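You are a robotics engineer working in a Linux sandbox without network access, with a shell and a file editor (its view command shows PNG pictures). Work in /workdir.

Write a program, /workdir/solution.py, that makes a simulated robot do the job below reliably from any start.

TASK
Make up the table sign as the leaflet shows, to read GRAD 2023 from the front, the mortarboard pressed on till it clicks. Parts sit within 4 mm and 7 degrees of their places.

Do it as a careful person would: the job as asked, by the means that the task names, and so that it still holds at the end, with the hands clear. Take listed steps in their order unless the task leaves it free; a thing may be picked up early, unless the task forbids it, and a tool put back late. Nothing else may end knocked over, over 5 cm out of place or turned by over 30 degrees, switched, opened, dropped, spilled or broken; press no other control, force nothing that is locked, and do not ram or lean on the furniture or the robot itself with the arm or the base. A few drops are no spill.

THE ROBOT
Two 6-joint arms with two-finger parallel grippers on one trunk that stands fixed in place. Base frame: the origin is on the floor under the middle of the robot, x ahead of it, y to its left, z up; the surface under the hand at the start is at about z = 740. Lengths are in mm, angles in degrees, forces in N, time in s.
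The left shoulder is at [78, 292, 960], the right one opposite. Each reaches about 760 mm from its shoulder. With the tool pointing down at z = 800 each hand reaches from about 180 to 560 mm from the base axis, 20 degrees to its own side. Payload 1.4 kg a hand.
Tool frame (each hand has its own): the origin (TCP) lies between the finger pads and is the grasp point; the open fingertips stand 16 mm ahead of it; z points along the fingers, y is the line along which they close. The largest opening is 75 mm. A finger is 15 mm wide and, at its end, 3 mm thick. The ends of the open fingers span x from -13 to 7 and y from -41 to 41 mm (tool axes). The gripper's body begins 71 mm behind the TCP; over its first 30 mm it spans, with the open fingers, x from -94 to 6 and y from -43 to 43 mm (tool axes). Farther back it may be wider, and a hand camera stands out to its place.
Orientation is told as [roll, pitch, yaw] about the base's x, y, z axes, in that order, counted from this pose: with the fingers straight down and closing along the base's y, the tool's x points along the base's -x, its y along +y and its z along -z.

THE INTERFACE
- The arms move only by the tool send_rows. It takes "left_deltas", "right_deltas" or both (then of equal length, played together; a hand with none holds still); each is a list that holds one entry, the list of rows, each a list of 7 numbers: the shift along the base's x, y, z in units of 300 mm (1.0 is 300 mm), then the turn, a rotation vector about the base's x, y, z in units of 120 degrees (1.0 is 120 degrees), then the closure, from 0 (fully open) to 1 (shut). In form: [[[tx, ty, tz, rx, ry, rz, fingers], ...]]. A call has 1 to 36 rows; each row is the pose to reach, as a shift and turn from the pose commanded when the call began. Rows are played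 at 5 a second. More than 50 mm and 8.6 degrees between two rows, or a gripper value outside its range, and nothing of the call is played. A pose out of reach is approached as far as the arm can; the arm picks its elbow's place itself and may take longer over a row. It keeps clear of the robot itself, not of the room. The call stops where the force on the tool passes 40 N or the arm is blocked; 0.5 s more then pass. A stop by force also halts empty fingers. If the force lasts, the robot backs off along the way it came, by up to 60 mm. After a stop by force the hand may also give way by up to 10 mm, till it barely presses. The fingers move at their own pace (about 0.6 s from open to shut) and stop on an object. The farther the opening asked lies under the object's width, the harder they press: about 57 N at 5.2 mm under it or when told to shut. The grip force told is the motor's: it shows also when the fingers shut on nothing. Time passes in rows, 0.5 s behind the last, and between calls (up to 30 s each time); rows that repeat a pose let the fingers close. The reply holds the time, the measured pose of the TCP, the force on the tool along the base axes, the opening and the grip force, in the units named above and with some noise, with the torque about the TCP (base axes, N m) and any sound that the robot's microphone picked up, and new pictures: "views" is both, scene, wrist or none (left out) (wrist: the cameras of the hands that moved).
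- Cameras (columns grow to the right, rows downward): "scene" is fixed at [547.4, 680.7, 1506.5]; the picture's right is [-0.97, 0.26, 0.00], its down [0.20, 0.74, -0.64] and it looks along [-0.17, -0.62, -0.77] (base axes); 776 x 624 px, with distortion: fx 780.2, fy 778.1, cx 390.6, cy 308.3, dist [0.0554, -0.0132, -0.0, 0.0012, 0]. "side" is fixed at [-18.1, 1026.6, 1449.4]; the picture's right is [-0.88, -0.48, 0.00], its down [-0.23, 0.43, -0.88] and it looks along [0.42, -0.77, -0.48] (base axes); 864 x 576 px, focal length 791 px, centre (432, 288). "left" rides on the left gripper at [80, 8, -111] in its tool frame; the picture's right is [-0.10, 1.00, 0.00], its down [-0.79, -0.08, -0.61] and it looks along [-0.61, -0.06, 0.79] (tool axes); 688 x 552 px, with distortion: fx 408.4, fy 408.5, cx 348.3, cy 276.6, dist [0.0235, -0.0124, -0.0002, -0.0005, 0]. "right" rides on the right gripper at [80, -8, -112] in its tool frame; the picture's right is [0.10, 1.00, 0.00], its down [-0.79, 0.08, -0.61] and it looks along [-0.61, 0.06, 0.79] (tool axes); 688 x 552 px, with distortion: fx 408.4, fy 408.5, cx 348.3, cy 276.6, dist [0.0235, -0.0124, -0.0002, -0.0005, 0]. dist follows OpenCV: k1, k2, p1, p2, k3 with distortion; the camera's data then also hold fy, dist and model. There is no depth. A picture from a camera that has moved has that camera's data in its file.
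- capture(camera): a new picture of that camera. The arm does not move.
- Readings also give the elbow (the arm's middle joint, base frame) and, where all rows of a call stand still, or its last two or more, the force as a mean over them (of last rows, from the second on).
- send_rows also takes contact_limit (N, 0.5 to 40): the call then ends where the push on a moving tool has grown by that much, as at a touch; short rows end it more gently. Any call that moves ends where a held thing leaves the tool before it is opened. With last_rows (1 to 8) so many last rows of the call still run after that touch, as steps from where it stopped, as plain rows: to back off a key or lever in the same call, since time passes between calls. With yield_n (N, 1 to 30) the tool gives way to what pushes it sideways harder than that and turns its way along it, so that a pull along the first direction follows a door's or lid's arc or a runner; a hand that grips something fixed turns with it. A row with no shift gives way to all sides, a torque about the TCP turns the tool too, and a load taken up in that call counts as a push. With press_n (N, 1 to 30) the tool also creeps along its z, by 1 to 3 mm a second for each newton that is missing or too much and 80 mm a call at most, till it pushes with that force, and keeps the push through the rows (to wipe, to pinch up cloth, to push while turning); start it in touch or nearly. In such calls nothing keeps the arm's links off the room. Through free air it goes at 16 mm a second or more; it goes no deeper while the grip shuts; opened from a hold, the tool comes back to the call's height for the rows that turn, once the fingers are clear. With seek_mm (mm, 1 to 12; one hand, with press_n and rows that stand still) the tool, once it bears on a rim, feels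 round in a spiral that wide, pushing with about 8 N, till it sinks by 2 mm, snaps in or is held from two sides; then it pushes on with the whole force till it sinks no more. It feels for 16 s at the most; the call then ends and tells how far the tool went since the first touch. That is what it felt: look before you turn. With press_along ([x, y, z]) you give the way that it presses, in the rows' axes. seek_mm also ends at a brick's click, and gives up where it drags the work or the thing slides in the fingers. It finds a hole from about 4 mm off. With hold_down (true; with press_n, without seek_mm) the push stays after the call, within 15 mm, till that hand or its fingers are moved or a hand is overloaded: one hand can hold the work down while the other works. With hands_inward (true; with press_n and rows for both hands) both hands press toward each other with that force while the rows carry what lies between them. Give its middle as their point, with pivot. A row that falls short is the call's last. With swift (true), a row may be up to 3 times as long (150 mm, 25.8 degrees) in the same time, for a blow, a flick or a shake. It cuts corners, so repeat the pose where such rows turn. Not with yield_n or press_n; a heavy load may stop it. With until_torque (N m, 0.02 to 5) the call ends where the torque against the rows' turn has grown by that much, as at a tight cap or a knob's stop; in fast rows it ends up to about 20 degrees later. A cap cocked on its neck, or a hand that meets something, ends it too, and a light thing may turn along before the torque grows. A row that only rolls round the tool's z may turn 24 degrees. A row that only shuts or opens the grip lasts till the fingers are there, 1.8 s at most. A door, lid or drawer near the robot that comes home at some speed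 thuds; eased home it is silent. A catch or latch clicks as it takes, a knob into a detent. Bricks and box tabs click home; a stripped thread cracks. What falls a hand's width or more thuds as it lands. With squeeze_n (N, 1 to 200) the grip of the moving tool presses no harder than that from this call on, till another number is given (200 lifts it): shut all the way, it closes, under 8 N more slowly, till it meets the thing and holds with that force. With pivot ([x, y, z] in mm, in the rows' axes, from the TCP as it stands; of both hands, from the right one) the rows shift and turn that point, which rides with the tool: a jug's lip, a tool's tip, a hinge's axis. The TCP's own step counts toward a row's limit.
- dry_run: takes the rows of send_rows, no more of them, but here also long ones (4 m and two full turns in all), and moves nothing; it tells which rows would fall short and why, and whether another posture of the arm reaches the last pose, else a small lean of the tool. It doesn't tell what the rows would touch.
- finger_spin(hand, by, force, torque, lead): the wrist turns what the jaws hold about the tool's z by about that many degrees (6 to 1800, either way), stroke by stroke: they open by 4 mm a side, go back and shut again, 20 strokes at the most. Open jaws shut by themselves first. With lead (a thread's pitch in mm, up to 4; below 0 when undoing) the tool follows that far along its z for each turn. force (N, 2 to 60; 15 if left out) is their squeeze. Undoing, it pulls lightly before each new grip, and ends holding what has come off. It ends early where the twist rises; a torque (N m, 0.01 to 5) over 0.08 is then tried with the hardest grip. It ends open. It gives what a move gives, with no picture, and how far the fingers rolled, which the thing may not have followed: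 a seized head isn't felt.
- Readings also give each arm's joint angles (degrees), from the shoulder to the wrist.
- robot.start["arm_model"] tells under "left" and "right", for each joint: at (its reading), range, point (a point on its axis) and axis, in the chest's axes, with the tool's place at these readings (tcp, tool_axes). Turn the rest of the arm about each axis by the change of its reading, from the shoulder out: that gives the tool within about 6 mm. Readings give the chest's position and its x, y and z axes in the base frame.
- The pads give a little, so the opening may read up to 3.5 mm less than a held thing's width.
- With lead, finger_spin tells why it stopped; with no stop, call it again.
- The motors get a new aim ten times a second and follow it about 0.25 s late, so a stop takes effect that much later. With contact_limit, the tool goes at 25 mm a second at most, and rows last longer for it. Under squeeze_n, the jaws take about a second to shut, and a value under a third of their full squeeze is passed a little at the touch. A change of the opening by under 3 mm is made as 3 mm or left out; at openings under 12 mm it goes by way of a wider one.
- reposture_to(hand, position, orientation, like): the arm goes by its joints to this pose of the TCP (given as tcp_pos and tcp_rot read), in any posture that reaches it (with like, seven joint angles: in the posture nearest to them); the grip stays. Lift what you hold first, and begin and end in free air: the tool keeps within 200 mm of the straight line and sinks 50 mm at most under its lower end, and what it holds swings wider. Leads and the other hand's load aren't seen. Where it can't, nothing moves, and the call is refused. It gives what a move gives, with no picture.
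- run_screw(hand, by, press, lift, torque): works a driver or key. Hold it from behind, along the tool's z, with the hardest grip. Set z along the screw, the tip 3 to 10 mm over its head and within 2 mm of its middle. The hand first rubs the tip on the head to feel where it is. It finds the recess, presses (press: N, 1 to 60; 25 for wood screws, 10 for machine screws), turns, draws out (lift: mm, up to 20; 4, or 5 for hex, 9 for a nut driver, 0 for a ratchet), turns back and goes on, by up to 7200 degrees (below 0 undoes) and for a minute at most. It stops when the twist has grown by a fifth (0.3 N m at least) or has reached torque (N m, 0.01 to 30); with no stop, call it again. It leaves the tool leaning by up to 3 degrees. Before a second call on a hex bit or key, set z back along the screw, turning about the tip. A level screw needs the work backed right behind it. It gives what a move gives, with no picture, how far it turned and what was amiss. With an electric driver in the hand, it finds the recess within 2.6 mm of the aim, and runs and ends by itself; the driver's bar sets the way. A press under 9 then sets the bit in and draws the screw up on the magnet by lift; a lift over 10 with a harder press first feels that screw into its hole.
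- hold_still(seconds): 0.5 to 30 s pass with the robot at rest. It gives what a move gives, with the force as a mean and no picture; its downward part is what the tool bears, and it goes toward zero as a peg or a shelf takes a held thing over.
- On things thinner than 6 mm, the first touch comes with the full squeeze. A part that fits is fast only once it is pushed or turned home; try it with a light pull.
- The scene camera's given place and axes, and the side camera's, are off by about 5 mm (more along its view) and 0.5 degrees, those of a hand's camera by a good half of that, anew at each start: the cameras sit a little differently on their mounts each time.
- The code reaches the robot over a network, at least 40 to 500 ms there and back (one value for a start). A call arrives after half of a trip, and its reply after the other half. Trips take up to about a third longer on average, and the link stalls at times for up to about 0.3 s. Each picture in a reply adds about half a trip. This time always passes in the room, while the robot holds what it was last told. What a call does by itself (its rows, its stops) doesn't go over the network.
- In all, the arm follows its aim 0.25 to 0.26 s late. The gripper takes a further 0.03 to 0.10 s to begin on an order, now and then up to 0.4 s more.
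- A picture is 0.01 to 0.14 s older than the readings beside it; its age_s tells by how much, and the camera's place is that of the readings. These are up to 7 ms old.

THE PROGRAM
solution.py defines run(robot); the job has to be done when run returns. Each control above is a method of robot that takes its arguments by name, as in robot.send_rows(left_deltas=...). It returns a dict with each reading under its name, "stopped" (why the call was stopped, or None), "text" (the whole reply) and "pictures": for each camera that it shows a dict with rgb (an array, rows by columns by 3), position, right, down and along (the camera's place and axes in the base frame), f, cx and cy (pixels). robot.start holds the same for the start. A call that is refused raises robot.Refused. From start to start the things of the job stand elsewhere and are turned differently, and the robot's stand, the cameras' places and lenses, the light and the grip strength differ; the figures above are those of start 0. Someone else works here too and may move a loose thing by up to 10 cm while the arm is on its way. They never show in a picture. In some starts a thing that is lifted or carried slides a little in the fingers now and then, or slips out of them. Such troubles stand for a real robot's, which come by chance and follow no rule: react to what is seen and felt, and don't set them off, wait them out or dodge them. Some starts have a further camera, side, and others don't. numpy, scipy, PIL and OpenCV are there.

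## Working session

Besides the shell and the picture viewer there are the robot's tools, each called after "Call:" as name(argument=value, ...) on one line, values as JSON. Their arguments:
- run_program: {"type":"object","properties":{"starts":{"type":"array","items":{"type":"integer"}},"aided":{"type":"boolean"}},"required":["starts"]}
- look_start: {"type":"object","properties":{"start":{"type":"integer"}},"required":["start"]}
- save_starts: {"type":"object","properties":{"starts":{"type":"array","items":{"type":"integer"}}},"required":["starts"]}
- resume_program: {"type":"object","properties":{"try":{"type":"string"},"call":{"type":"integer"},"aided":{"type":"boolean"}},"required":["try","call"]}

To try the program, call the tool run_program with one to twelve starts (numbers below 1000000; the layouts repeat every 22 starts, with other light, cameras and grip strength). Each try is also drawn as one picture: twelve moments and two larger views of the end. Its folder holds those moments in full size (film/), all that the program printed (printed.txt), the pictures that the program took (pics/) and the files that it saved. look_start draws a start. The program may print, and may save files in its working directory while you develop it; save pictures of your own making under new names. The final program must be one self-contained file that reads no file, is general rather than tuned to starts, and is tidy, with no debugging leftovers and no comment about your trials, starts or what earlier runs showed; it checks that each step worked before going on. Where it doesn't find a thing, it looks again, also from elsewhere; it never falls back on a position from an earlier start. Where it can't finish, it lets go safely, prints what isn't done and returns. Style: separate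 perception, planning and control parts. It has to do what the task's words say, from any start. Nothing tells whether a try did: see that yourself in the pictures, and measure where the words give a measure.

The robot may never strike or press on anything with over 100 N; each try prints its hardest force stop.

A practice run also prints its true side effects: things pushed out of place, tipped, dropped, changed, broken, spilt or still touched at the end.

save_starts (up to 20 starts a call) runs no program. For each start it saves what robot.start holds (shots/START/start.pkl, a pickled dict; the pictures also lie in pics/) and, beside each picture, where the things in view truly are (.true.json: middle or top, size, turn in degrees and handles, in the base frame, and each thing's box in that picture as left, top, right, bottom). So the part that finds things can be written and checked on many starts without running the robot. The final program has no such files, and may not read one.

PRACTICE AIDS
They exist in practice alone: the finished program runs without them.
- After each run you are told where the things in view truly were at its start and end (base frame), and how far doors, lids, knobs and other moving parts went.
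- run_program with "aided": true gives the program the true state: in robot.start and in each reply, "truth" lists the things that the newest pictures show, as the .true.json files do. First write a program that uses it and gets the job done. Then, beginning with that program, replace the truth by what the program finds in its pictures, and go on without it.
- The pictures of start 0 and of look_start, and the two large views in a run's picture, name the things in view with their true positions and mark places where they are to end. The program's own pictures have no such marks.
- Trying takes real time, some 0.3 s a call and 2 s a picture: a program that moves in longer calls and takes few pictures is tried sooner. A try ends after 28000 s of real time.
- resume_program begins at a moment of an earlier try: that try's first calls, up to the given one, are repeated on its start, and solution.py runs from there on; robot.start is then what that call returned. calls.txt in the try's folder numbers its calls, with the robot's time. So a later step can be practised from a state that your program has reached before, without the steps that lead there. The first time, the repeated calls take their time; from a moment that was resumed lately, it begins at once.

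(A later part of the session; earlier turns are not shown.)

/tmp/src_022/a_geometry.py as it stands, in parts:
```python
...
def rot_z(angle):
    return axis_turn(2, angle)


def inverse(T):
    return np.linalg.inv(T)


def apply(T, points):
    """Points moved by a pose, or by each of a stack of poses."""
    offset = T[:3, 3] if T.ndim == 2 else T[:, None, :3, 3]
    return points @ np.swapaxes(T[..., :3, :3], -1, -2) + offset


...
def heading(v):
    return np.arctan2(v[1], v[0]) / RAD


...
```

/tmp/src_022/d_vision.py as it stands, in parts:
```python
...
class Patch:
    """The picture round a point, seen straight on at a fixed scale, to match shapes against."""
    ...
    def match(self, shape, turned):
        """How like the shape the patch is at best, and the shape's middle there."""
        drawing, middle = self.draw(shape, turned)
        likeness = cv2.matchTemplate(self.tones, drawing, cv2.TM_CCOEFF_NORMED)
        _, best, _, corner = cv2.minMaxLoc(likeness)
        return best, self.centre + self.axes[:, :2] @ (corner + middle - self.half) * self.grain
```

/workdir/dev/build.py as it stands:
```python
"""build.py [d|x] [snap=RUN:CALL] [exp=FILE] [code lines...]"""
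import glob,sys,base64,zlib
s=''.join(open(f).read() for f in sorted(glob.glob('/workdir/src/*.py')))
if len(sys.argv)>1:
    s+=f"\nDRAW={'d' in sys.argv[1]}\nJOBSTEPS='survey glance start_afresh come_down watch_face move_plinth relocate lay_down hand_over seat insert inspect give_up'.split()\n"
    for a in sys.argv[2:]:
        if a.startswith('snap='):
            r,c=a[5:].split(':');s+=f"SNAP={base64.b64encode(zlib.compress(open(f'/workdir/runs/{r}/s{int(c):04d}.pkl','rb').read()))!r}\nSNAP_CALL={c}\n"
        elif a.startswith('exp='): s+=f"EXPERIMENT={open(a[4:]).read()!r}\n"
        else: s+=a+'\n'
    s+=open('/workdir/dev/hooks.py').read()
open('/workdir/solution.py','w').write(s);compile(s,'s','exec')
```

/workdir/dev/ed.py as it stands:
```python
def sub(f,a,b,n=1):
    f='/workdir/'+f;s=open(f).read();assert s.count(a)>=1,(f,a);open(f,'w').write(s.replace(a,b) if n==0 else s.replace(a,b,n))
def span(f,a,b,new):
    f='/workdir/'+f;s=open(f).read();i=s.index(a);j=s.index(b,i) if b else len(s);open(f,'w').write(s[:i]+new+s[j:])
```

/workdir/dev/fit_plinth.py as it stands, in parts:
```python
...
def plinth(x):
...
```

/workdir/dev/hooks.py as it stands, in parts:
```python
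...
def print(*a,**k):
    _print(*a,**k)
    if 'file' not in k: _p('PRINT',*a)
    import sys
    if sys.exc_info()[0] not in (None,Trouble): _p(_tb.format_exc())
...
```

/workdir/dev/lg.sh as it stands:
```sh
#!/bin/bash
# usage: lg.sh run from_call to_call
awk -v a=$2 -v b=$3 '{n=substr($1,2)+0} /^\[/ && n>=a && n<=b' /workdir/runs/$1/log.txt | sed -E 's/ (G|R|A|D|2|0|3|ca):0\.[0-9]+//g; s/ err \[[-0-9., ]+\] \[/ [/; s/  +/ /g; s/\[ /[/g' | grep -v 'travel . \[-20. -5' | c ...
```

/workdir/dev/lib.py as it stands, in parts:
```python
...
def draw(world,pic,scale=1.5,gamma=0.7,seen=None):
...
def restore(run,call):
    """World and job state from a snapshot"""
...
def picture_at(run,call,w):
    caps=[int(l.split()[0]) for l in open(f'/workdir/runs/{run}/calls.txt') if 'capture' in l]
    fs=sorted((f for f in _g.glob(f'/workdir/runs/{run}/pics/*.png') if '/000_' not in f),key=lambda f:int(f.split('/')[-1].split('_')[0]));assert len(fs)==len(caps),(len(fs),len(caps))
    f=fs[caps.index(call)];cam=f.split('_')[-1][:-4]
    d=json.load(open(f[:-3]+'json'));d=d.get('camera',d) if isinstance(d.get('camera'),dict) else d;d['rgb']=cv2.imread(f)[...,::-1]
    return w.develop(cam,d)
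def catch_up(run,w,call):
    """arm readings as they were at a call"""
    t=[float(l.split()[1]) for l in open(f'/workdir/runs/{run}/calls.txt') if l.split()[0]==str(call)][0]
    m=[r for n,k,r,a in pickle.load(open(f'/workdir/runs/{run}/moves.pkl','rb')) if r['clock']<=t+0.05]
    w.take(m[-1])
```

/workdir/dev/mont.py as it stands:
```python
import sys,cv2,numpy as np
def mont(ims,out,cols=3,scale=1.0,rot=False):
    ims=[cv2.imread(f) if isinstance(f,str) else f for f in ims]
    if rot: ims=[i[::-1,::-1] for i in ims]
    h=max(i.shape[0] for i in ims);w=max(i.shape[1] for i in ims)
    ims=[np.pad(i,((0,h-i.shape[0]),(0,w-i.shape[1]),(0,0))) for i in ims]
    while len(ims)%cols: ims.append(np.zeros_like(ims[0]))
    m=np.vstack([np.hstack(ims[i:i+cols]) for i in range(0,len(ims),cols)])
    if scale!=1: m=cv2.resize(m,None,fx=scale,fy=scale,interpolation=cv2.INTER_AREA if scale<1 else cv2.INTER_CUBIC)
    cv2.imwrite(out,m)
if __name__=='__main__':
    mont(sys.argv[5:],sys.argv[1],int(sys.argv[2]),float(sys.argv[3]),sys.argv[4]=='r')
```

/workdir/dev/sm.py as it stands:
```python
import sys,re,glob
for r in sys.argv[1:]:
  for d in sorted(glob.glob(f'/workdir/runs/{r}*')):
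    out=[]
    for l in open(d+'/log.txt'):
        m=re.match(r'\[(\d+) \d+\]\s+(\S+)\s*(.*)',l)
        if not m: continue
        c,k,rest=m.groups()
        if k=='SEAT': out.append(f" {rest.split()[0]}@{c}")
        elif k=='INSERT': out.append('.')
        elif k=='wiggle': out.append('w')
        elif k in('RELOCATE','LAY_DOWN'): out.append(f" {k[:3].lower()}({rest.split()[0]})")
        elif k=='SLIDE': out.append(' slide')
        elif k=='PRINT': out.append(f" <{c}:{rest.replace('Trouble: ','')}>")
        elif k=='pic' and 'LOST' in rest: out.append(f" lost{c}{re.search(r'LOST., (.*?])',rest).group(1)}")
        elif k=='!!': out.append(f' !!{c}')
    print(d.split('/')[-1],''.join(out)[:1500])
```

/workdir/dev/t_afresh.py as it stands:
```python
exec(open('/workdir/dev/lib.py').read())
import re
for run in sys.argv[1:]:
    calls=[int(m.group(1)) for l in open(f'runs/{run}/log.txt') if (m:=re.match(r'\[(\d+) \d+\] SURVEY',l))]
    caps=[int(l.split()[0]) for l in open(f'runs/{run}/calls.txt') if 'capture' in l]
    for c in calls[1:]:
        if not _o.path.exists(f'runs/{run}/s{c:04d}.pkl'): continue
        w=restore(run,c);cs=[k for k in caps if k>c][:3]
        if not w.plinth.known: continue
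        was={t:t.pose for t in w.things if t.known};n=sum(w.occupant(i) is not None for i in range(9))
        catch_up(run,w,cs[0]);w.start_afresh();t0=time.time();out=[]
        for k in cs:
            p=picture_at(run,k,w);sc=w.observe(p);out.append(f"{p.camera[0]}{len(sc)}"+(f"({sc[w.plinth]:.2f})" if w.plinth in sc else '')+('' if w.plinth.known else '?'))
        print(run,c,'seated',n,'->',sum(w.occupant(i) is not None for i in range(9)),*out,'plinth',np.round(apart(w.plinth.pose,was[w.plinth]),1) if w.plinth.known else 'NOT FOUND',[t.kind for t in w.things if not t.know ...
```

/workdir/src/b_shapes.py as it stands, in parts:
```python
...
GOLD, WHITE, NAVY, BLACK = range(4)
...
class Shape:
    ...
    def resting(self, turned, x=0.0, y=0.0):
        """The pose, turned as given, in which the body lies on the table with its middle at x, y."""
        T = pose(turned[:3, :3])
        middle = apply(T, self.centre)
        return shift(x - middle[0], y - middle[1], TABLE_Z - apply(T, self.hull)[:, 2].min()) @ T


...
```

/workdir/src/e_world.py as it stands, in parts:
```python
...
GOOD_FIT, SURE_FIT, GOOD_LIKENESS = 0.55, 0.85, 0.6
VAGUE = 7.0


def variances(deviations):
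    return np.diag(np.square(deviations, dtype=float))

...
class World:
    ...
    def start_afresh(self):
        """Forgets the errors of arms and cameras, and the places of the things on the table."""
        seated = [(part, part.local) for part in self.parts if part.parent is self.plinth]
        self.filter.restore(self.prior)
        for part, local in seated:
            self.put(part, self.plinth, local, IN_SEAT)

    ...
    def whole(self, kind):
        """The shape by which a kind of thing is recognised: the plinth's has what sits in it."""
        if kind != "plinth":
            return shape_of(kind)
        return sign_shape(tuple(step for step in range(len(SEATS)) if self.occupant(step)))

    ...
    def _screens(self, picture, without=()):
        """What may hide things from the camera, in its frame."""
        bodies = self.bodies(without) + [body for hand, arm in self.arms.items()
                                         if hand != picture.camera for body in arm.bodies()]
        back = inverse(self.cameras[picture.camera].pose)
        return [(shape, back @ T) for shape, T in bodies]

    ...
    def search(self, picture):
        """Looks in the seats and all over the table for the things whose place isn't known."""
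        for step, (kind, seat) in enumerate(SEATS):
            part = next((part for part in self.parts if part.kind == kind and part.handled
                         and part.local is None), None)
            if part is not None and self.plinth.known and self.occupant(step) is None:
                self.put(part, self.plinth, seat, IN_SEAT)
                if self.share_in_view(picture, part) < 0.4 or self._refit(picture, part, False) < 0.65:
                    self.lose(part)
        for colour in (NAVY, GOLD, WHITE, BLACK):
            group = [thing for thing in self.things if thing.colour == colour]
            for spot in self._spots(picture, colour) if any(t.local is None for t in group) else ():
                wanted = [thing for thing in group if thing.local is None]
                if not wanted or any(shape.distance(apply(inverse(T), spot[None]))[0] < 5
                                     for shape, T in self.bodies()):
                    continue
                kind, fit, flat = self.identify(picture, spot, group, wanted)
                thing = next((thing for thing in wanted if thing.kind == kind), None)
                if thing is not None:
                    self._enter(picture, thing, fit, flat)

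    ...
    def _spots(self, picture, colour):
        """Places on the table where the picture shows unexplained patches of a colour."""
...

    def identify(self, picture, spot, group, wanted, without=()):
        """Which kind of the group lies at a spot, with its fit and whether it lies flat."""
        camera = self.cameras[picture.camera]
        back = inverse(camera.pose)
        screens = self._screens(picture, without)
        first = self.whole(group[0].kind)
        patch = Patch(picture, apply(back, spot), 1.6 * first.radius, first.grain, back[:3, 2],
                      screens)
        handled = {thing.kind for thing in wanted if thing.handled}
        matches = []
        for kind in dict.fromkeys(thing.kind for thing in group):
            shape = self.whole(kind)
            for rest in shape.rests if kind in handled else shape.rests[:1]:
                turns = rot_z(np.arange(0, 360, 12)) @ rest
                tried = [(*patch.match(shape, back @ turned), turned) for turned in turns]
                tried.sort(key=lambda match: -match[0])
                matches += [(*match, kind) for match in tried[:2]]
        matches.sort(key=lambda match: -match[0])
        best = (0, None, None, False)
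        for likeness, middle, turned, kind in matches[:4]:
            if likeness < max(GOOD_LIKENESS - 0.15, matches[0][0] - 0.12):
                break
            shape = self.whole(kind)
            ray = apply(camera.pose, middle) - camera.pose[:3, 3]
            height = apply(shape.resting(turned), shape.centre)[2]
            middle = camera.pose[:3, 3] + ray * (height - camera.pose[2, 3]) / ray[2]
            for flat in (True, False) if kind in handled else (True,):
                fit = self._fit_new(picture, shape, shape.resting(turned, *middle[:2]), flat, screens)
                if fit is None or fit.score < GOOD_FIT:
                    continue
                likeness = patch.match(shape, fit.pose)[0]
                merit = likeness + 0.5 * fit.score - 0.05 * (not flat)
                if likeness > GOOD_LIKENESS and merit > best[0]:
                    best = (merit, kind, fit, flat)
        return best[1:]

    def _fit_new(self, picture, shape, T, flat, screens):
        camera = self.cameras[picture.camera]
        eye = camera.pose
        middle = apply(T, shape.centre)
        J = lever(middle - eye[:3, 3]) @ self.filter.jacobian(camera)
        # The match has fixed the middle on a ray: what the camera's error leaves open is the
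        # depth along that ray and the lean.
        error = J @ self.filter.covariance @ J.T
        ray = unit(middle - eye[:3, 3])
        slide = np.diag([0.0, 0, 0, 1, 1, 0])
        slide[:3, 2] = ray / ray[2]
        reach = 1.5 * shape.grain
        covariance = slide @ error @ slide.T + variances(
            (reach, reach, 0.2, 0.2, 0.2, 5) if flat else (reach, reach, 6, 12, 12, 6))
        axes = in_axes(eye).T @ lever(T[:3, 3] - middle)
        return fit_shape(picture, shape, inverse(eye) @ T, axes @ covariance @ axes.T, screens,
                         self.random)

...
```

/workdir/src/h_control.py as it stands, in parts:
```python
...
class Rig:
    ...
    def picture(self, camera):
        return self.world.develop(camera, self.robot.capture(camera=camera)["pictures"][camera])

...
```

```bash
cd /workdir && (python3 dev/t_plan.py $(seq 0 10) > /tmp/f1 2>&1 &  python3 dev/t_plan.py $(seq 11 21) > /tmp/f2 2>&1; wait); cat /tmp/f1 /tmp/f2
```

```text
0 [482.  68.] -13 -> [350.  40.] 47 l  G:r106 R:l105 A:r114 D:l85 2:r107 0:l94 2:l91 3:r107 [cap>250,210] cap:l58 12.9s
1 [450.  -1.] 180 -> [330. 100.] 120 l  G:r104 R:l101 A:r94 D:l74 2:r90 0:l99 2:l85 3:r98 [cap>250,-60] cap:l61 16.9s
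2 [516.  48.] -89 -> [330.  20.] -69 l  [2>329,239] [cap>310,390] G:r114 R:l106 A:r108 D:l108 2:r106 0:l107 2:l104 3:r107 cap:l60 13.8s
3 [ 525. -116.] -172 -> [350. -20.] 128 r  [2>409,95] G:r97 R:r95 A:r104 D:l105 2:r86 0:l107 2:l106 3:r94 [cap>460,90] cap:l61 18.4s
4 [372. -19.] -152 -> [370.   0.] -172 l  G:r97 R:l106 A:r101 D:l108 2:r90 0:l96 2:l103 3:r91 cap:r52 11.9s
5 [474.   8.] 170 -> [330.   0.] 110 l  [cap>280,-270] G:r90 R:l98 A:r102 D:l93 2:r78 0:l103 2:l96 3:r92 cap:r50 15.2s
6 [400. -64.] 9 G:r108 [R>475,259] R:l107 A:r100 D:l90 2:r98 0:l103 2:l101 3:r70 cap:r50 9.6s
7 [ 440. -111.] 171 [G>295,79] G:l105 R:l106 A:r81 D:l113 [2>250,-2] 2:l91 0:l98 2:l104 3:r87 [cap>370,-300] cap:r61 6.3s
8 [647. -50.] -82 -> [330.  40.] -62 rB  [R>372,237] [2>310,298] [cap>250,-90] G:r112 R:l100 A:r112 D:l93 2:r106 0:l107 2:l104 3:r107 cap:l61 12.0s
9 [572. -80.] -93 -> [350.   0.] -73 rB  [cap>250,-90] G:r110 R:l103 A:r108 D:l109 2:r105 0:l107 2:l106 3:r104 cap:l54 11.1s
10 [449. -90.] 175 [G>295,79] G:l104 R:l101 A:r87 D:l106 [2>319,-215] 2:l75 0:l92 2:l101 3:r88 cap:r61 5.6s
11 [574.  11.] -104 -> [330.  40.] -64 r  [2>269,239] [cap>250,-90] G:r116 R:l101 A:r112 D:l96 2:r106 0:l107 2:l105 3:r107 cap:l61 12.7s
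12 [511.   3.] 0 -> [350.   0.] 40 l  [2>280,118] G:r109 R:l107 A:r107 D:l101 2:r107 0:l96 2:l103 3:r107 [cap>370,180 DEAD] [cap>370,210] cap:l56 24.3s
13 [590. -83.] 93 -> [370. 100.] 133 rB  [R>340,-76] [2>271,-25] [cap>250,-210] G:r95 R:r110 A:r90 D:l86 2:r85 [0>329,-59] 0:r102 2:r103 3:r103 cap:l45 18.9s
14 [463. -34.] -171 -> [370. -20.] 129 r  G:r97 R:l95 A:r104 D:l107 2:r71 0:l108 2:l104 3:r96 [cap>340,-300] cap:r56 14.2s
15 [573. -66.] -79 -> [330.  60.] -59 rB  [R>325,259] [0>261,-29] [2>359,-209] G:r112 R:l92 A:r107 D:l91 2:r106 0:l106 2:r106 3:r106 cap:l52 14.5s
16 [507. -79.] 93 -> [330. -60.] 113 r  [cap>280,-330] G:r97 R:l115 A:r104 D:l99 2:r77 0:l109 2:l106 3:r95 cap:r58 14.2s
17 [515.  66.] -179 -> [370.   0.] 141 l  [cap>250,-90] G:r97 R:l105 A:r95 D:l96 2:r76 0:l100 2:l105 3:r87 cap:l61 15.2s
18 [602. -90.] -87 -> [350. 100.] -47 rB  [R>280,-166] [2>301,-55] G:r109 R:r113 A:r110 [D>482,-68] D:r110 2:r107 0:l97 2:r106 3:r106 cap:l49 12.4s
19 [590. -41.] 116 -> [330. -20.] 96 l  [2>261,179] [cap>280,-330] G:r100 R:l99 A:r103 D:l93 2:r75 0:l96 2:l101 3:r94 cap:r53 15.9s
20 [461.  -9.] 150 -> [330.  40.] 110 l  G:r101 R:l97 A:r101 D:l84 2:r82 0:l96 2:l92 3:r89 [cap>250,-120] cap:l58 30.5s
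21 [ 582. -107.] -65 -> [370. 100.] -45 rB  [R>415,-169] [0>250,2] [2>261,-119] G:r116 R:r114 A:r110 [D>372,-147] D:r110 2:r106 0:r106 2:r107 3:r107 cap:r52 21.7s
```

```bash
cd /workdir && python3 dev/build.py d "MOST_DOUBTS=0" "CALL_CAP=1500" "CPU_CAP=700"
```

```text
(no output)
```

Call:
run_program(starts=[125,118])

```text
start 125: the program ran to its end; ended at 1590 s after 800 calls; force stops 0; side effects: none; picture: runs/024_start125/film.png
truly, at the start (base frame, mm): sign plinth middle [573.0, -66.0, 779.0], turned -79.0 degrees; g-shaped letter middle [647.0, -383.0, 748.0], turned -128.0 degrees; r-shaped letter middle [563.0, 142.0, 748.0], turned -96.0 degrees; a-shaped letter middle [668.0, -282.0, 748.0], turned -89.0 degrees; d-shaped letter middle [560.0, 265.0, 748.0], turned -75.0 degrees; two-shaped numeral middle [487.0, -286.0, 748.0], turned -119.0 degrees; zero-shaped numeral middle [315.0, 112.0, 748.0], turned -46.0 degrees; two-shaped numeral middle [360.0, 16.0, 748.0], turned -99.0 degrees; three-shaped numeral middle [511.0, -362.0, 748.0], turned -95.0 degrees; mortarboard middle [312.0, -146.0, 751.0], turned 141.0 degrees
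truly, at the end (base frame, mm): sign plinth middle [335.0, 54.0, 779.0], turned -61.0 degrees; g-shaped letter middle [313.0, 155.0, 846.0], turned -61.0 degrees; r-shaped letter middle [345.0, 98.0, 846.0], turned -61.0 degrees; a-shaped letter middle [377.0, 40.0, 846.0], turned -62.0 degrees; d-shaped letter middle [409.0, -18.0, 846.0], turned -61.0 degrees; two-shaped numeral middle [256.0, 135.0, 781.0], turned -62.0 degrees; zero-shaped numeral middle [280.0, 92.0, 781.0], turned -62.0 degrees; two-shaped numeral middle [366.0, -237.0, 748.0], turned -159.0 degrees; three-shaped numeral middle [511.0, -362.0, 748.0], turned -95.0 degrees; mortarboard middle [312.0, -146.0, 751.0], turned 141.0 degrees
Trouble: the D has slid in the fingers
Trouble: found no way to move the 2
Trouble: found no way to move the 2
Trouble: the 2 isn't where it was
Trouble: found no way to move the 2
Trouble: the 2 isn't where it was
Trouble: found no way to move the 2
Trouble: found no way to move the 2
Trouble: found no way to move the 2
Trouble: the 2 isn't where it was
Trouble: found no way to move the 2
Trouble: the 2 isn't where it was
Trouble: found no way to move the 2
Trouble: found no way to move the 2
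Trouble: found no way to move the 2
Not in place: 2, 3, cap
calls 800 pics 391 clock 1590 cpu 227

start 118: the program ran to its end; ended at 1148 s after 583 calls; force stops 0; side effects: none; picture: runs/024_start118/film.png
truly, at the start (base frame, mm): sign plinth middle [647.0, -50.0, 779.0], turned -82.0 degrees; g-shaped letter middle [668.0, -362.0, 748.0], turned -102.0 degrees; r-shaped letter middle [484.0, 33.0, 748.0], turned -118.0 degrees; a-shaped letter middle [610.0, -259.0, 748.0], turned -86.0 degrees; d-shaped letter middle [592.0, 295.0, 748.0], turned -86.0 degrees; two-shaped numeral middle [318.0, -182.0, 748.0], turned -68.0 degrees; zero-shaped numeral middle [553.0, 227.0, 748.0], turned -101.0 degrees; two-shaped numeral middle [407.0, 139.0, 748.0], turned -122.0 degrees; three-shaped numeral middle [491.0, -315.0, 748.0], turned -77.0 degrees; mortarboard middle [461.0, -162.0, 751.0], turned -120.0 degrees
truly, at the end (base frame, mm): sign plinth middle [339.0, 36.0, 779.0], turned -65.0 degrees; g-shaped letter middle [324.0, 138.0, 846.0], turned -65.0 degrees; r-shaped letter middle [352.0, 78.0, 846.0], turned -65.0 degrees; a-shaped letter middle [380.0, 19.0, 846.0], turned -65.0 degrees; d-shaped letter middle [408.0, -41.0, 846.0], turned -65.0 degrees; two-shaped numeral middle [266.0, 122.0, 781.0], turned -65.0 degrees; zero-shaped numeral middle [287.0, 77.0, 781.0], turned -65.0 degrees; two-shaped numeral middle [308.0, 32.0, 781.0], turned -65.0 degrees; three-shaped numeral middle [329.0, -14.0, 781.0], turned -65.0 degrees; mortarboard middle [348.0, -74.0, 791.0], turned -65.0 degrees
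The sign is made up.
calls 583 pics 248 clock 1148 cpu 155
```

```bash
cd /workdir && python3 dev/sm.py 024; grep -n "PRINT" runs/024_start125/log.txt | head -5; c=$(grep "no way to move" runs/024_start125/log.txt | head -1 | sed 's/\[\([0-9]*\).*/\1/'); dev/lg.sh 024_start125 $((c-25)) $((c+60)) 200
```

```text
024_start118  slide rel(R) lay(R) rel(2) lay(2) rel(cap) lay(cap) G@108. R@164. A@220. D@291. 2@343. 0@390.w 2@447. 3@498.w. cap@551. <583:The sign is made up.>
024_start125  slide rel(R) lay(R) rel(0) lay(0) rel(2) lay(2) G@108. R@154. A@204. lost252['3'] <252:the D has slid in the fingers> D@266. 2@325. 0@381. rel(2) <429:found no way to move the 2> rel(2) <460:found no way to move the 2> rel(2) <490:the 2 isn't where it was> rel(2) <518:found no way to move the 2> rel(2) <548:the 2 isn't where it was> rel(2) <576:found no way to move the 2> rel(2) <607:found no way to move the 2> rel(2) <638:found no way to move the 2> rel(2) lost672['2'] <672:the 2 isn't where it was> rel(2) <700:found no way to move the 2> rel(2) lost730['2'] <730:the 2 isn't where it was> rel(2) <758:found no way to move the 2> rel(2) <773:found no way to move the 2> rel(2) <800:found no way to move the 2> <800:Not in place: 2, 3, cap>
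295:[252 476] PRINT Trouble: the D has slid in the fingers
504:[429 824] PRINT Trouble: found no way to move the 2
547:[460 882] PRINT Trouble: found no way to move the 2
590:[490 946] PRINT Trouble: the 2 isn't where it was
629:[518 1004] PRINT Trouble: found no way to move the 2
[404 772] pic 174 scene 0.4s
[405 778] GLANCE right 
[406 782] travel r [45. 20. 96. 29. 107. -70.] [458.3 -27.8 969.8]
[407 782] pic 175 right 0.1s
[408 782] pic 176 scene 0.9s
[409 788] GLANCE left 
[410 791] travel l [4. 16. 93. 59. 100. -18.] [412.5 317. 950.2]
[411 791] pic 177 left 0.1s
[412 791] pic 178 scene 0.3s
[413 794] GLANCE right 
[414 797] travel r [-4. 14. 93. 51. 91. -32.] [447.9 -355.4 969.1]
[415 797] pic 179 right 0.1s
[416 797] pic 180 scene 0.3s
[417 800] GLANCE left 
[418 804] travel l [56. 4. 107. 57. 94. -21.] [250.8 70.2 949.1]
[419 804] pic 181 left 0.5s
[420 804] pic 182 scene 0.3s
[421 809] GLANCE right 
[422 812] travel r [36. 12. 97. 60. 65. 15.] [275.1 -40.4 976.1]
[423 812] pic 183 right ('NEW', ['plinth', 'G', 'R', 'A', 'D', '0', '2']) 0.3s
[424 812] pic 184 scene pl:0.79 0.1s
[425 817] GLANCE left 
[426 820] travel l [21. 9. 102. 59. 71. 36.] [318.6 113.7 967.5]
[427 820] pic 185 left pl:0.79 0.3s
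[428 820] pic 186 scene pl:0.83 0.1s
[429 824] RELOCATE 2 6
[429 824] PULLPLAN None
[429 824] PRINT Trouble: found no way to move the 2
[429 824] START_AFRESH
[429 824] SURVEY
[430 824] pic 187 scene ('NEW', ['2', '3', 'cap']) 1.3s
[431 824] pic 188 left 0.2s
[432 824] pic 189 right 0.2s
[432 824] GLANCE left 
[433 832] travel l [33. 24. 83. 39. 90. -73.] [503.8 65. 974.1]
[434 832] pic 190 left 0.2s
[435 832] pic 191 scene 0.4s
[436 837] GLANCE right 
[437 841] travel r [17. 27. 89. 40. 66. 85.] [474.4 -63. 956.7]
[438 841] pic 192 right 0.1s
[439 841] pic 193 scene 0.4s
[440 846] GLANCE left 
[441 848] travel l [11. 17. 90. 60. 108. -18.] [423.7 298.7 963.6]
[442 848] pic 194 left 0.1s
[443 848] pic 195 scene 0.3s
[444 852] GLANCE right 
[445 854] travel r [3. 21. 88. 61. 94. -35.] [435.4 -313.9 951.2]
[446 854] pic 196 right 0.3s
[447 854] pic 197 scene 0.4s
[448 858] GLANCE left 
[449 862] travel l [56. 19. 89. 58. 108. -23.] [324.7 31.6 960.2]
[450 862] pic 198 left 0.4s
[451 862] pic 199 scene 0.3s
[452 867] GLANCE right 
[453 870] travel r [22. 11. 102. 61. 58. 0.] [301. -104.6 964. ]
[454 870] pic 200 right ('NEW', ['plinth', 'G', 'R', 'A', 'D', '0', '2']) 0.3s
[455 870] pic 201 scene pl:0.81 0.1s
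[456 875] GLANCE left 
[457 878] travel l [6. 3. 119. 58. 65. 46.] [292.4 177.3 943.2]
[458 878] pic 202 left pl:0.62 0.3s
[459 878] pic 203 scene pl:0.82 0.1s
[460 882] RELOCATE 2 6
[460 882] PULLPLAN None
[460 882] PRINT Trouble: found no way to move the 2
[460 882] START_AFRESH
[460 882] SURVEY
[461 882] pic 204 scene ('NEW', ['2', '3', 'cap']) 1.5s
[462 882] pic 205 left 0.2s
[463 882] pic 206 right 0.2s
[463 882] GLANCE left 
[464 890] travel l [33. 13. 102. 28. 90. -90.] [479.5 84.3 975.4]
[465 890] pic 207 left 0.3s
[466 890] pic 208 scene 0.4s
[467 895] GLANCE right 
[468 900] travel r [42. 31. 72. 57. 112. -43.] [455.4 -64.5 974.1]
[469 900] pic 209 right 0.1s
[470 900] pic 210 scene 0.4s
[471 905] GLANCE left 
[472 908] travel l [-3. 7. 108. 37. 77. 58.] [449.8 249.5 958.3]
[473 908] pic 211 left 0.1s
[474 908] pic 212 scene 0.3s
[475 912] GLANCE right 
[476 915] travel r [-7. 24. 77. 69. 89. -8.] [430.4 -347.5 968.8]
[477 915] pic 213 right 0.1s
[478 915] pic 214 scene 0.4s
[479 918] GLANCE left 
[480 922] travel l [43. 9. 98. 58. 86. 31.] [283.7 47.7 962.2]
[481 922] pic 215 left ('NEW', ['plinth', 'G', 'R', 'A', 'D', '0', '2']) 0.5s
[482 922] pic 216 scene pl:0.80 0.1s
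[483 927] GLANCE right 
[484 931] travel r [59. 9. 96. 53. 104. -29.] [300. -13.4 981.3]
[485 931] pic 217 right pl:0.77 0.2s
[486 931] pic 218 scene pl:0.81 0.1s
[487 936] RELOCATE 2 6
[487 936] PULLPLAN [17.4 98.5 0. ] left y[-31, 3, -1]z[0.92, 0.3, -0.25]c-1o0 m17
[487 936] COME_DOWN 2 left y[-31, 3, -1]z[0.92, 0.3, -0.25]c-1o0 m17
[488 946] travel l [-8. 16. 151. 23. 42. 75.] [251.8 173.6 845.7]
[489 946] pic 219 scene pl:0.82 0.1s
```

View /workdir/runs/024_start125/film.png

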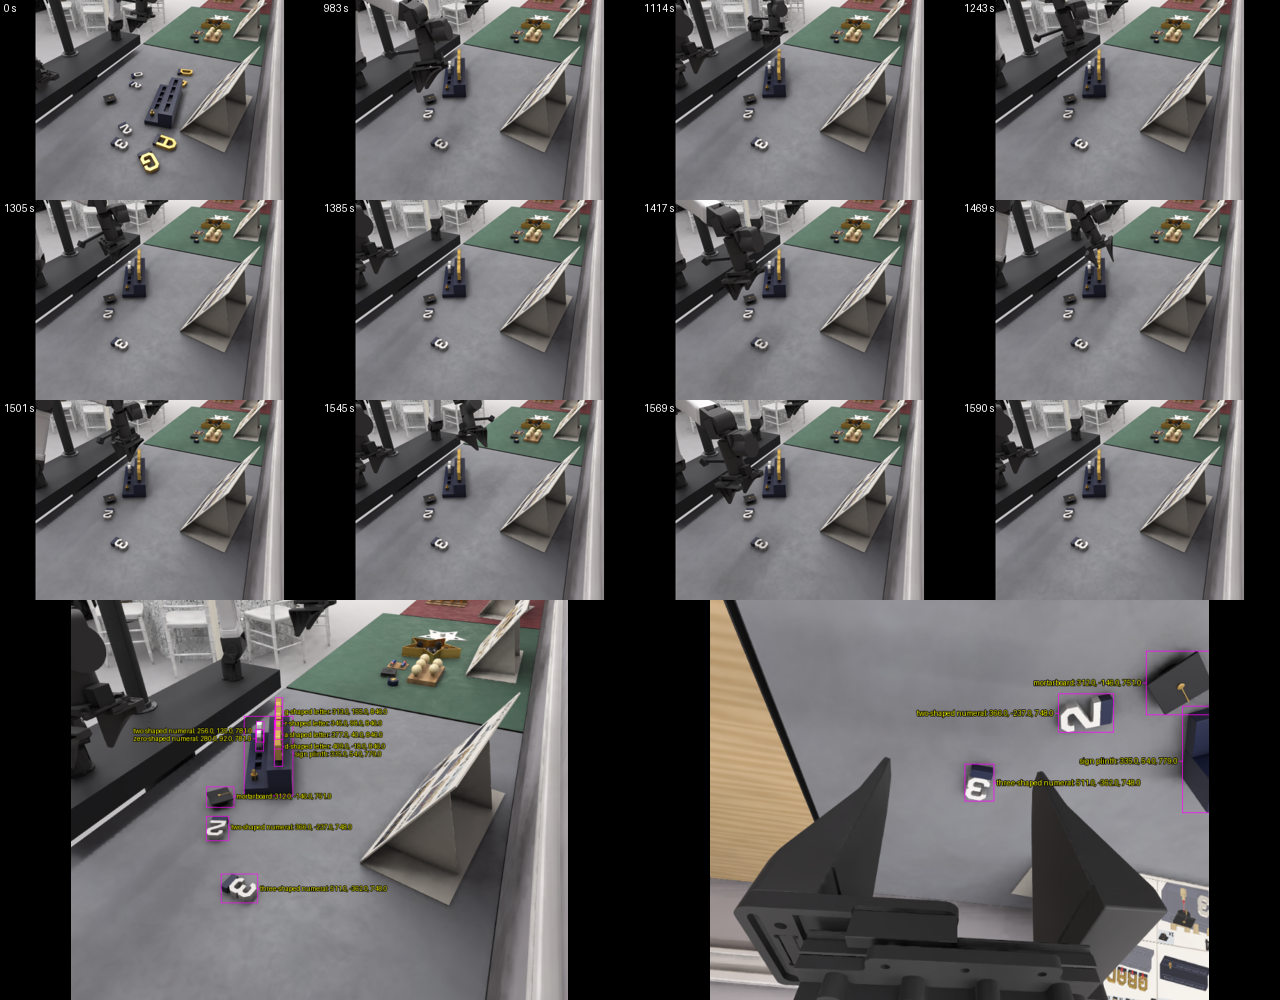

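```bash
cd /workdir && cat > /tmp/t.py <<'E'
exec(open('/workdir/dev/lib.py').read())
ims=[]
for run,c in (('022_start125',262),('022_start125',391),('022_start150',39),('022_start117',310)):
    caps=[int(l.split()[0]) for l in open(f'runs/{run}/calls.txt') if 'capture' in l]
    w=restore(run,c);cs=[k for k in caps if k>c][:3];catch_up(run,w,cs[0])
    T=w.plinth.pose;w.start_afresh();p=picture_at(run,cs[0],w)
    print(run,c,'true',T[:3,3],heading(T[:,0]),'spots',w._spots(p,NAVY)[:4])
    back=inverse(w.cameras['scene'].pose);sh=w.whole('plinth')
    for spot in w._spots(p,NAVY)[:1]:
        patch=Patch(p,apply(back,spot),1.6*sh.radius,sh.grain,back[:3,2],w._screens(p))
        r=sorted([(patch.match(sh,back@rot_z(a))[0],a) for a in range(0,360,12)])[::-1][:5];print(np.round(r,2).tolist(),patch.match(sh,back@T)[0])
        print(w.identify(p,spot,[w.plinth],[w.plinth])[0])
        d,_=patch.draw(sh,back@T)
        def show(t): return cv2.resize(np.clip(np.dstack([128+100*(t[...,0]-t[...,1]),128+100*t[...,0],128+100*(t[...,0]+t[...,1])]),0,255).astype(np.uint8),None,fx=3,fy=3,interpolation=0)
        a,b=show(patch.tones),show(d);im=np.zeros((450,800,3),np.uint8);im[:a.shape[0],:a.shape[1]]=a[:450,:450];im[:b.shape[0],450:450+b.shape[1]]=b;ims.append(im)
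cv2.imwrite('/tmp/a.png',np.vstack([np.hstack(ims[:2]),np.hstack((ims[2:]+ims)[:2])]))
E
python3 /tmp/t.py
```

```text
022_start125 262 true [334.44  56.13 740.2 ] -61.291743586452455 spots [[403.57 -60.53 790.92]]
[[0.55, 300.0], [0.39, 120.0], [0.36, 288.0], [0.36, 312.0], [0.35, 276.0]] 0.5271399021148682
None
022_start125 391 true [334.49  56.17 740.15] -61.31577946771717 spots [[403.57 -60.53 790.92]]
[[0.55, 300.0], [0.47, 120.0], [0.35, 276.0], [0.35, 288.0], [0.35, 132.0]] 0.5308319926261902
None
022_start150 39 true [597.71 -92.59 740.  ] -86.91324677616267 spots [[ 634.13 -244.27  790.93]]
[[0.58, 276.0], [0.53, 264.0], [0.5, 84.0], [0.5, 96.0], [0.42, 288.0]] 0.5873262882232666
None
022_start117 310 true [ 441.49 -110.66  740.3 ] 170.8296723067332 spots [[ 320.82 -107.07  790.94]]
[[0.39, 96.0], [0.36, 192.0], [0.35, 180.0], [0.35, 228.0], [0.35, 204.0]] 0.3369591534137726
None
```

View /tmp/a.png

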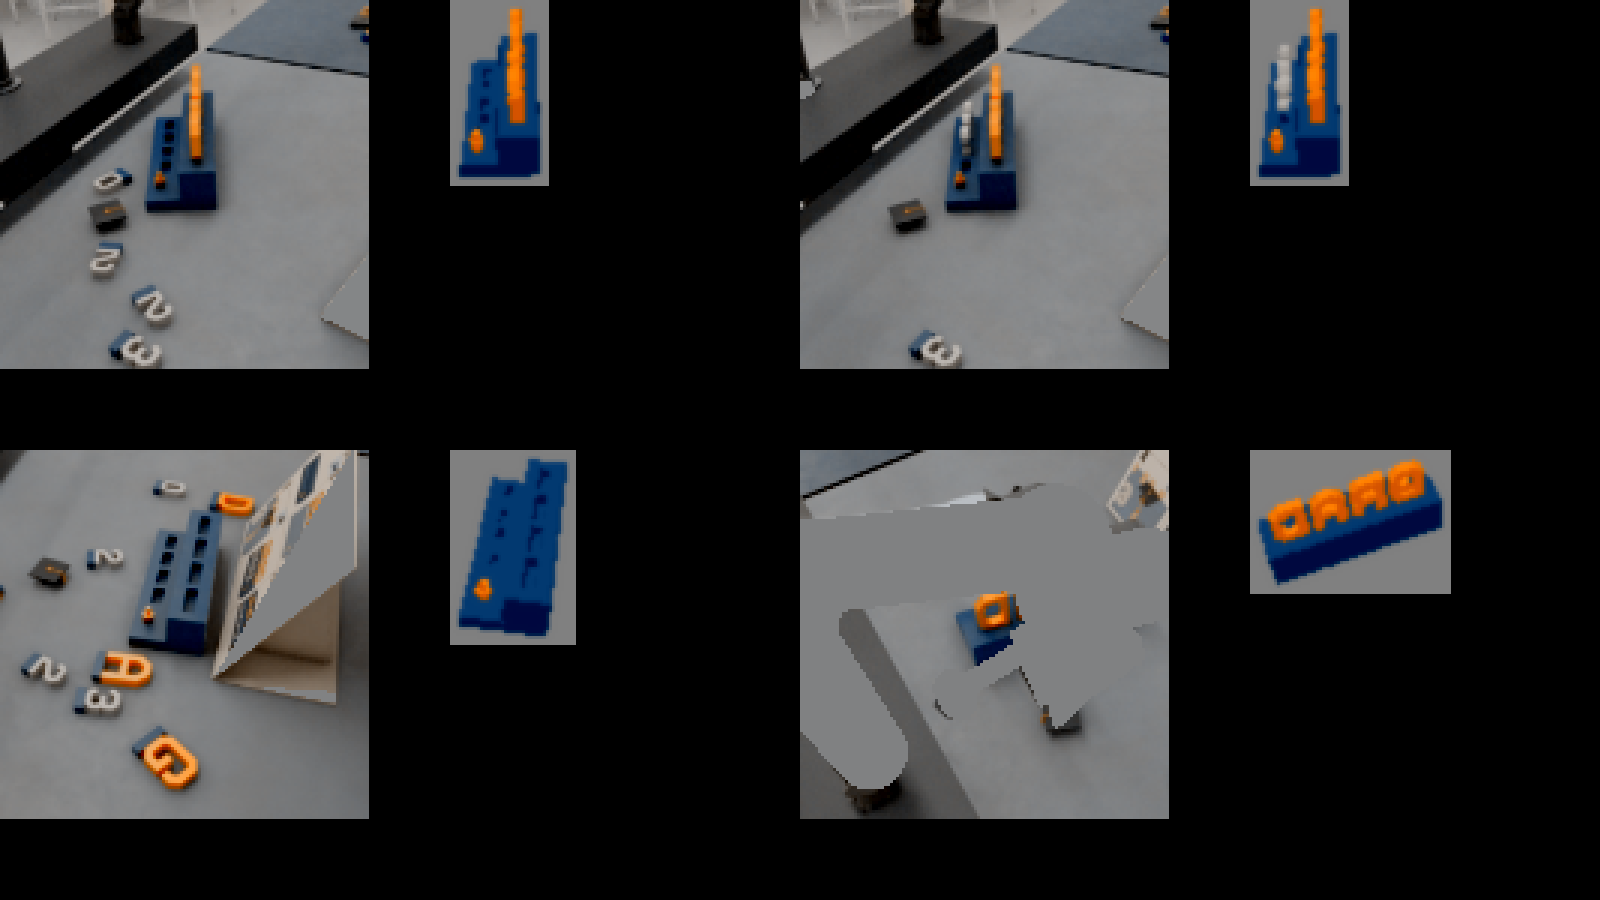

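```bash
cd /workdir && cat > /tmp/e.py <<'E'
exec(open('/workdir/dev/ed.py').read())
f='src/e_world.py'
span(f,'''    def identify(self''','''    def _fit_new(self''','''    def identify(self, picture, spot, group, wanted, without=()):
        """Which kind of the group lies at a spot, with its fit and whether it lies flat."""
        screens = self._screens(picture, without)
        handled = {thing.kind for thing in wanted if thing.handled}
        patch, matches = self._match_round(picture, spot, group, handled, screens)
        # A large thing's middle may lie far from the spot, where it looks otherwise.
        middle = apply(matches[0].pose, self.whole(matches[0].kind).centre)
        if np.linalg.norm(middle - spot) > 40 and matches[0].likeness > GOOD_LIKENESS / 2:
            patch, matches = self._match_round(picture, middle, group, handled, screens)
        best = (0, None, None, False)
        for likeness, kind, T in matches[:4]:
            if likeness < max(GOOD_LIKENESS - 0.15, matches[0].likeness - 0.12):
                break
            shape = self.whole(kind)
            for flat in (True, False) if kind in handled else (True,):
                fit = self._fit_new(picture, shape, T, flat, screens)
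                if fit is None or fit.score < GOOD_FIT:
                    continue
                likeness = patch.match(shape, fit.pose)[0]
                merit = likeness + 0.5 * fit.score - 0.05 * (not flat)
                if likeness > GOOD_LIKENESS and merit > best[0]:
                    best = (merit, kind, fit, flat)
        return best[1:]

    def _match_round(self, picture, spot, group, handled, screens):
        """The patch round a spot, and the resting poses of a group's kinds that look most like it."""
        eye = self.cameras[picture.camera].pose
        back, first = inverse(eye), self.whole(group[0].kind)
        patch = Patch(picture, apply(back, spot), 1.6 * first.radius, first.grain, back[:3, 2],
                      screens)
        matches = []
        for kind in dict.fromkeys(thing.kind for thing in group):
            shape = self.whole(kind)
            for rest in shape.rests if kind in handled else shape.rests[:1]:
                tried = [(*patch.match(shape, back @ turned), turned)
                         for turned in rot_z(np.arange(0, 360, 12)) @ rest]
                for likeness, middle, turned in sorted(tried, key=lambda match: -match[0])[:2]:
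                    ray = eye[:3, :3] @ middle
                    height = apply(shape.resting(turned), shape.centre)[2]
                    middle = eye[:3, 3] + ray * (height - eye[2, 3]) / ray[2]
                    matches.append(Match(likeness, kind, shape.resting(turned, *middle[:2])))
        return patch, sorted(matches, key=lambda match: -match.likeness)

''')
sub(f,'''VAGUE = 7.0

''','''VAGUE = 7.0

Match = collections.namedtuple("Match", "likeness kind pose")

''')
sub(f,'''        for colour in (NAVY, GOLD, WHITE, BLACK):
            group =''','''        for colour in (NAVY, GOLD, WHITE, BLACK):
            # While the plinth is lost, the parts that sit in it would be taken for loose ones.
            if colour != NAVY and any(part.parent and not part.known for part in self.parts):
                break
            group =''')
E
python3 /tmp/e.py; (python3 dev/t_afresh.py 022_start{125,117,150} > /tmp/f1 2>&1 &  python3 dev/t_find.py 2 16 34 38 111 117 125 141 148 150 156 > /tmp/f2 2>&1; wait); cat /tmp/f1 /tmp/f2 | cut -c1-110
```

```text
022_start125 76 seated 0 -> 0 s0 l2(0.76) r4 plinth [2.6 0.3] [] 6s
022_start125 122 seated 1 -> 1 s0 l3(0.88) r4 plinth [1.6 0.1] [] 6s
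022_start125 169 seated 2 -> 2 s0 l2(0.87) r3 plinth [1.8 0.1] [] 4s
022_start125 215 seated 3 -> 3 s0 l2(0.77) r3 plinth [2.4 0.1] [] 4s
022_start125 262 seated 4 -> 4 s0 l0 r3 plinth [4.4 0.1] [] 4s
022_start125 305 seated 5 -> 5 s0 l0 r3 plinth [3.2 0.1] [] 3s
022_start125 349 seated 6 -> 6 s0 l0 r3 plinth [2.5 0. ] [] 2s
022_start125 391 seated 7 -> 7 s0 l0 r2 plinth [1.3 0.1] [] 2s
022_start125 434 seated 8 -> 8 s0 l0 r1 plinth [8.2 0.3] [] 1s
022_start125 464 seated 9 -> 9 s0 l0 r0 plinth [2.2 0.2] [] 1s
022_start117 28 seated 0 -> 0 s0? l0? r2 plinth [2.6 0.2] ['G', 'D'] 6s
022_start117 35 seated 0 -> 0 s0? l0? r1 plinth [3.  0.6] ['D'] 7s
022_start117 82 seated 1 -> 1 s0? l0? r0 plinth [11.6  0.7] ['R', 'D', '0', '2'] 3s
022_start117 125 seated 2 -> 2 s0? l0? r0 plinth [11.6  0.7] ['D', '0', '2'] 2s
022_start117 176 seated 3 -> 3 s0? l0? r0 plinth [10.7  1.5] ['D', '0', '2'] 2s
022_start117 218 seated 4 -> 4 s0? l0? r0 plinth [10.8  0.9] ['0', '2'] 2s
022_start117 266 seated 5 -> 5 s0? l0? r0 plinth [11.5  1. ] ['0'] 2s
022_start117 310 seated 6 -> 6 s0? l0? r0 plinth [14.2  0.4] [] 2s
022_start117 357 seated 7 -> 7 s0? l0? r0 plinth [10.6  1.6] [] 1s
022_start117 413 seated 8 -> 8 s0? l0? r0 plinth [8.6 2. ] [] 1s
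022_start117 431 seated 8 -> 8 s0? l0? r0 plinth [9.2 1.6] [] 1s
022_start117 467 seated 9 -> 9 s0? l0? r0 plinth [8.1 2. ] [] 1s
022_start150 39 seated 0 -> 0 s0 l1(0.79) r6(0.80) plinth [6.  0.4] [] 4s
022_start150 76 seated 0 -> 0 s0 l1(0.74) r4 plinth [4.2 0.2] [] 5s
022_start150 118 seated 1 -> 1 s0 l2(0.72) r4 plinth [3.6 0.1] [] 5s
022_start150 160 seated 2 -> 2 s0 l2(0.78) r3 plinth [3.  0.1] [] 4s
022_start150 215 seated 3 -> 3 s0 l2(0.77) r3 plinth [2.8 0.1] [] 3s
022_start150 234 seated 3 -> 3 s0 l1(0.83) r4 plinth [3.9 0.1] [] 3s
022_start150 279 seated 4 -> 4 s0 l2(0.82) r3 plinth [2.8 0.1] [] 2s
022_start150 324 seated 5 -> 5 s0 l2(0.86) r2 plinth [3.5 0.1] [] 3s
022_start150 369 seated 6 -> 6 s0 l1(0.88) r2 plinth [4.9 0.1] [] 2s
022_start150 422 seated 7 -> 7 s0 l0 r2 plinth [3.5 0.1] [] 1s
022_start150 476 seated 8 -> 8 s0 l0 r1 plinth [4.4 0.1] [] 1s
022_start150 512 seated 9 -> 9 s0 l0 r0 plinth [3.8 0.1] [] 1s
2 7s True s0 l3 r4 worst 4  plinth:- G:- A:-  capdz 0.3 3
16 8s False s0 l2 r3 worst 3  plinth:- A:- D:-  capdz 0.0 2
34 5s True s0 l5 r3 worst 4  plinth:-  capdz 0.1 1
38 5s True s0 l5 r4 worst 9  plinth:- l-GONE:cap  capdz -0.2 2
111 5s True s0 l6 r3 worst 4  plinth:-  capdz -0.1 2
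117 5s True s0 l3 r2 worst 4  plinth:- A:-  capdz 1.2 1
125 4s True s0 l5(0.85) r3(0.73) worst 5  2:-  capdz 0.8 1
141 6s True s0 l3 r5 worst 10  plinth:-  capdz -0.1 2
148 6s True s0 l1 r4 worst 8  plinth:- l-GONE:A  capdz 0.3 2
150 5s True s0 l1 r3 worst 4  plinth:-  capdz 0.1 1
156 4s True s0 l4(0.83) r5(0.82) worst 5   capdz 0.2 3
```

```bash
cd /workdir && python3 dev/build.py d "MOST_DOUBTS=0" "CALL_CAP=1500" "CPU_CAP=700"
```

```text
(no output)
```

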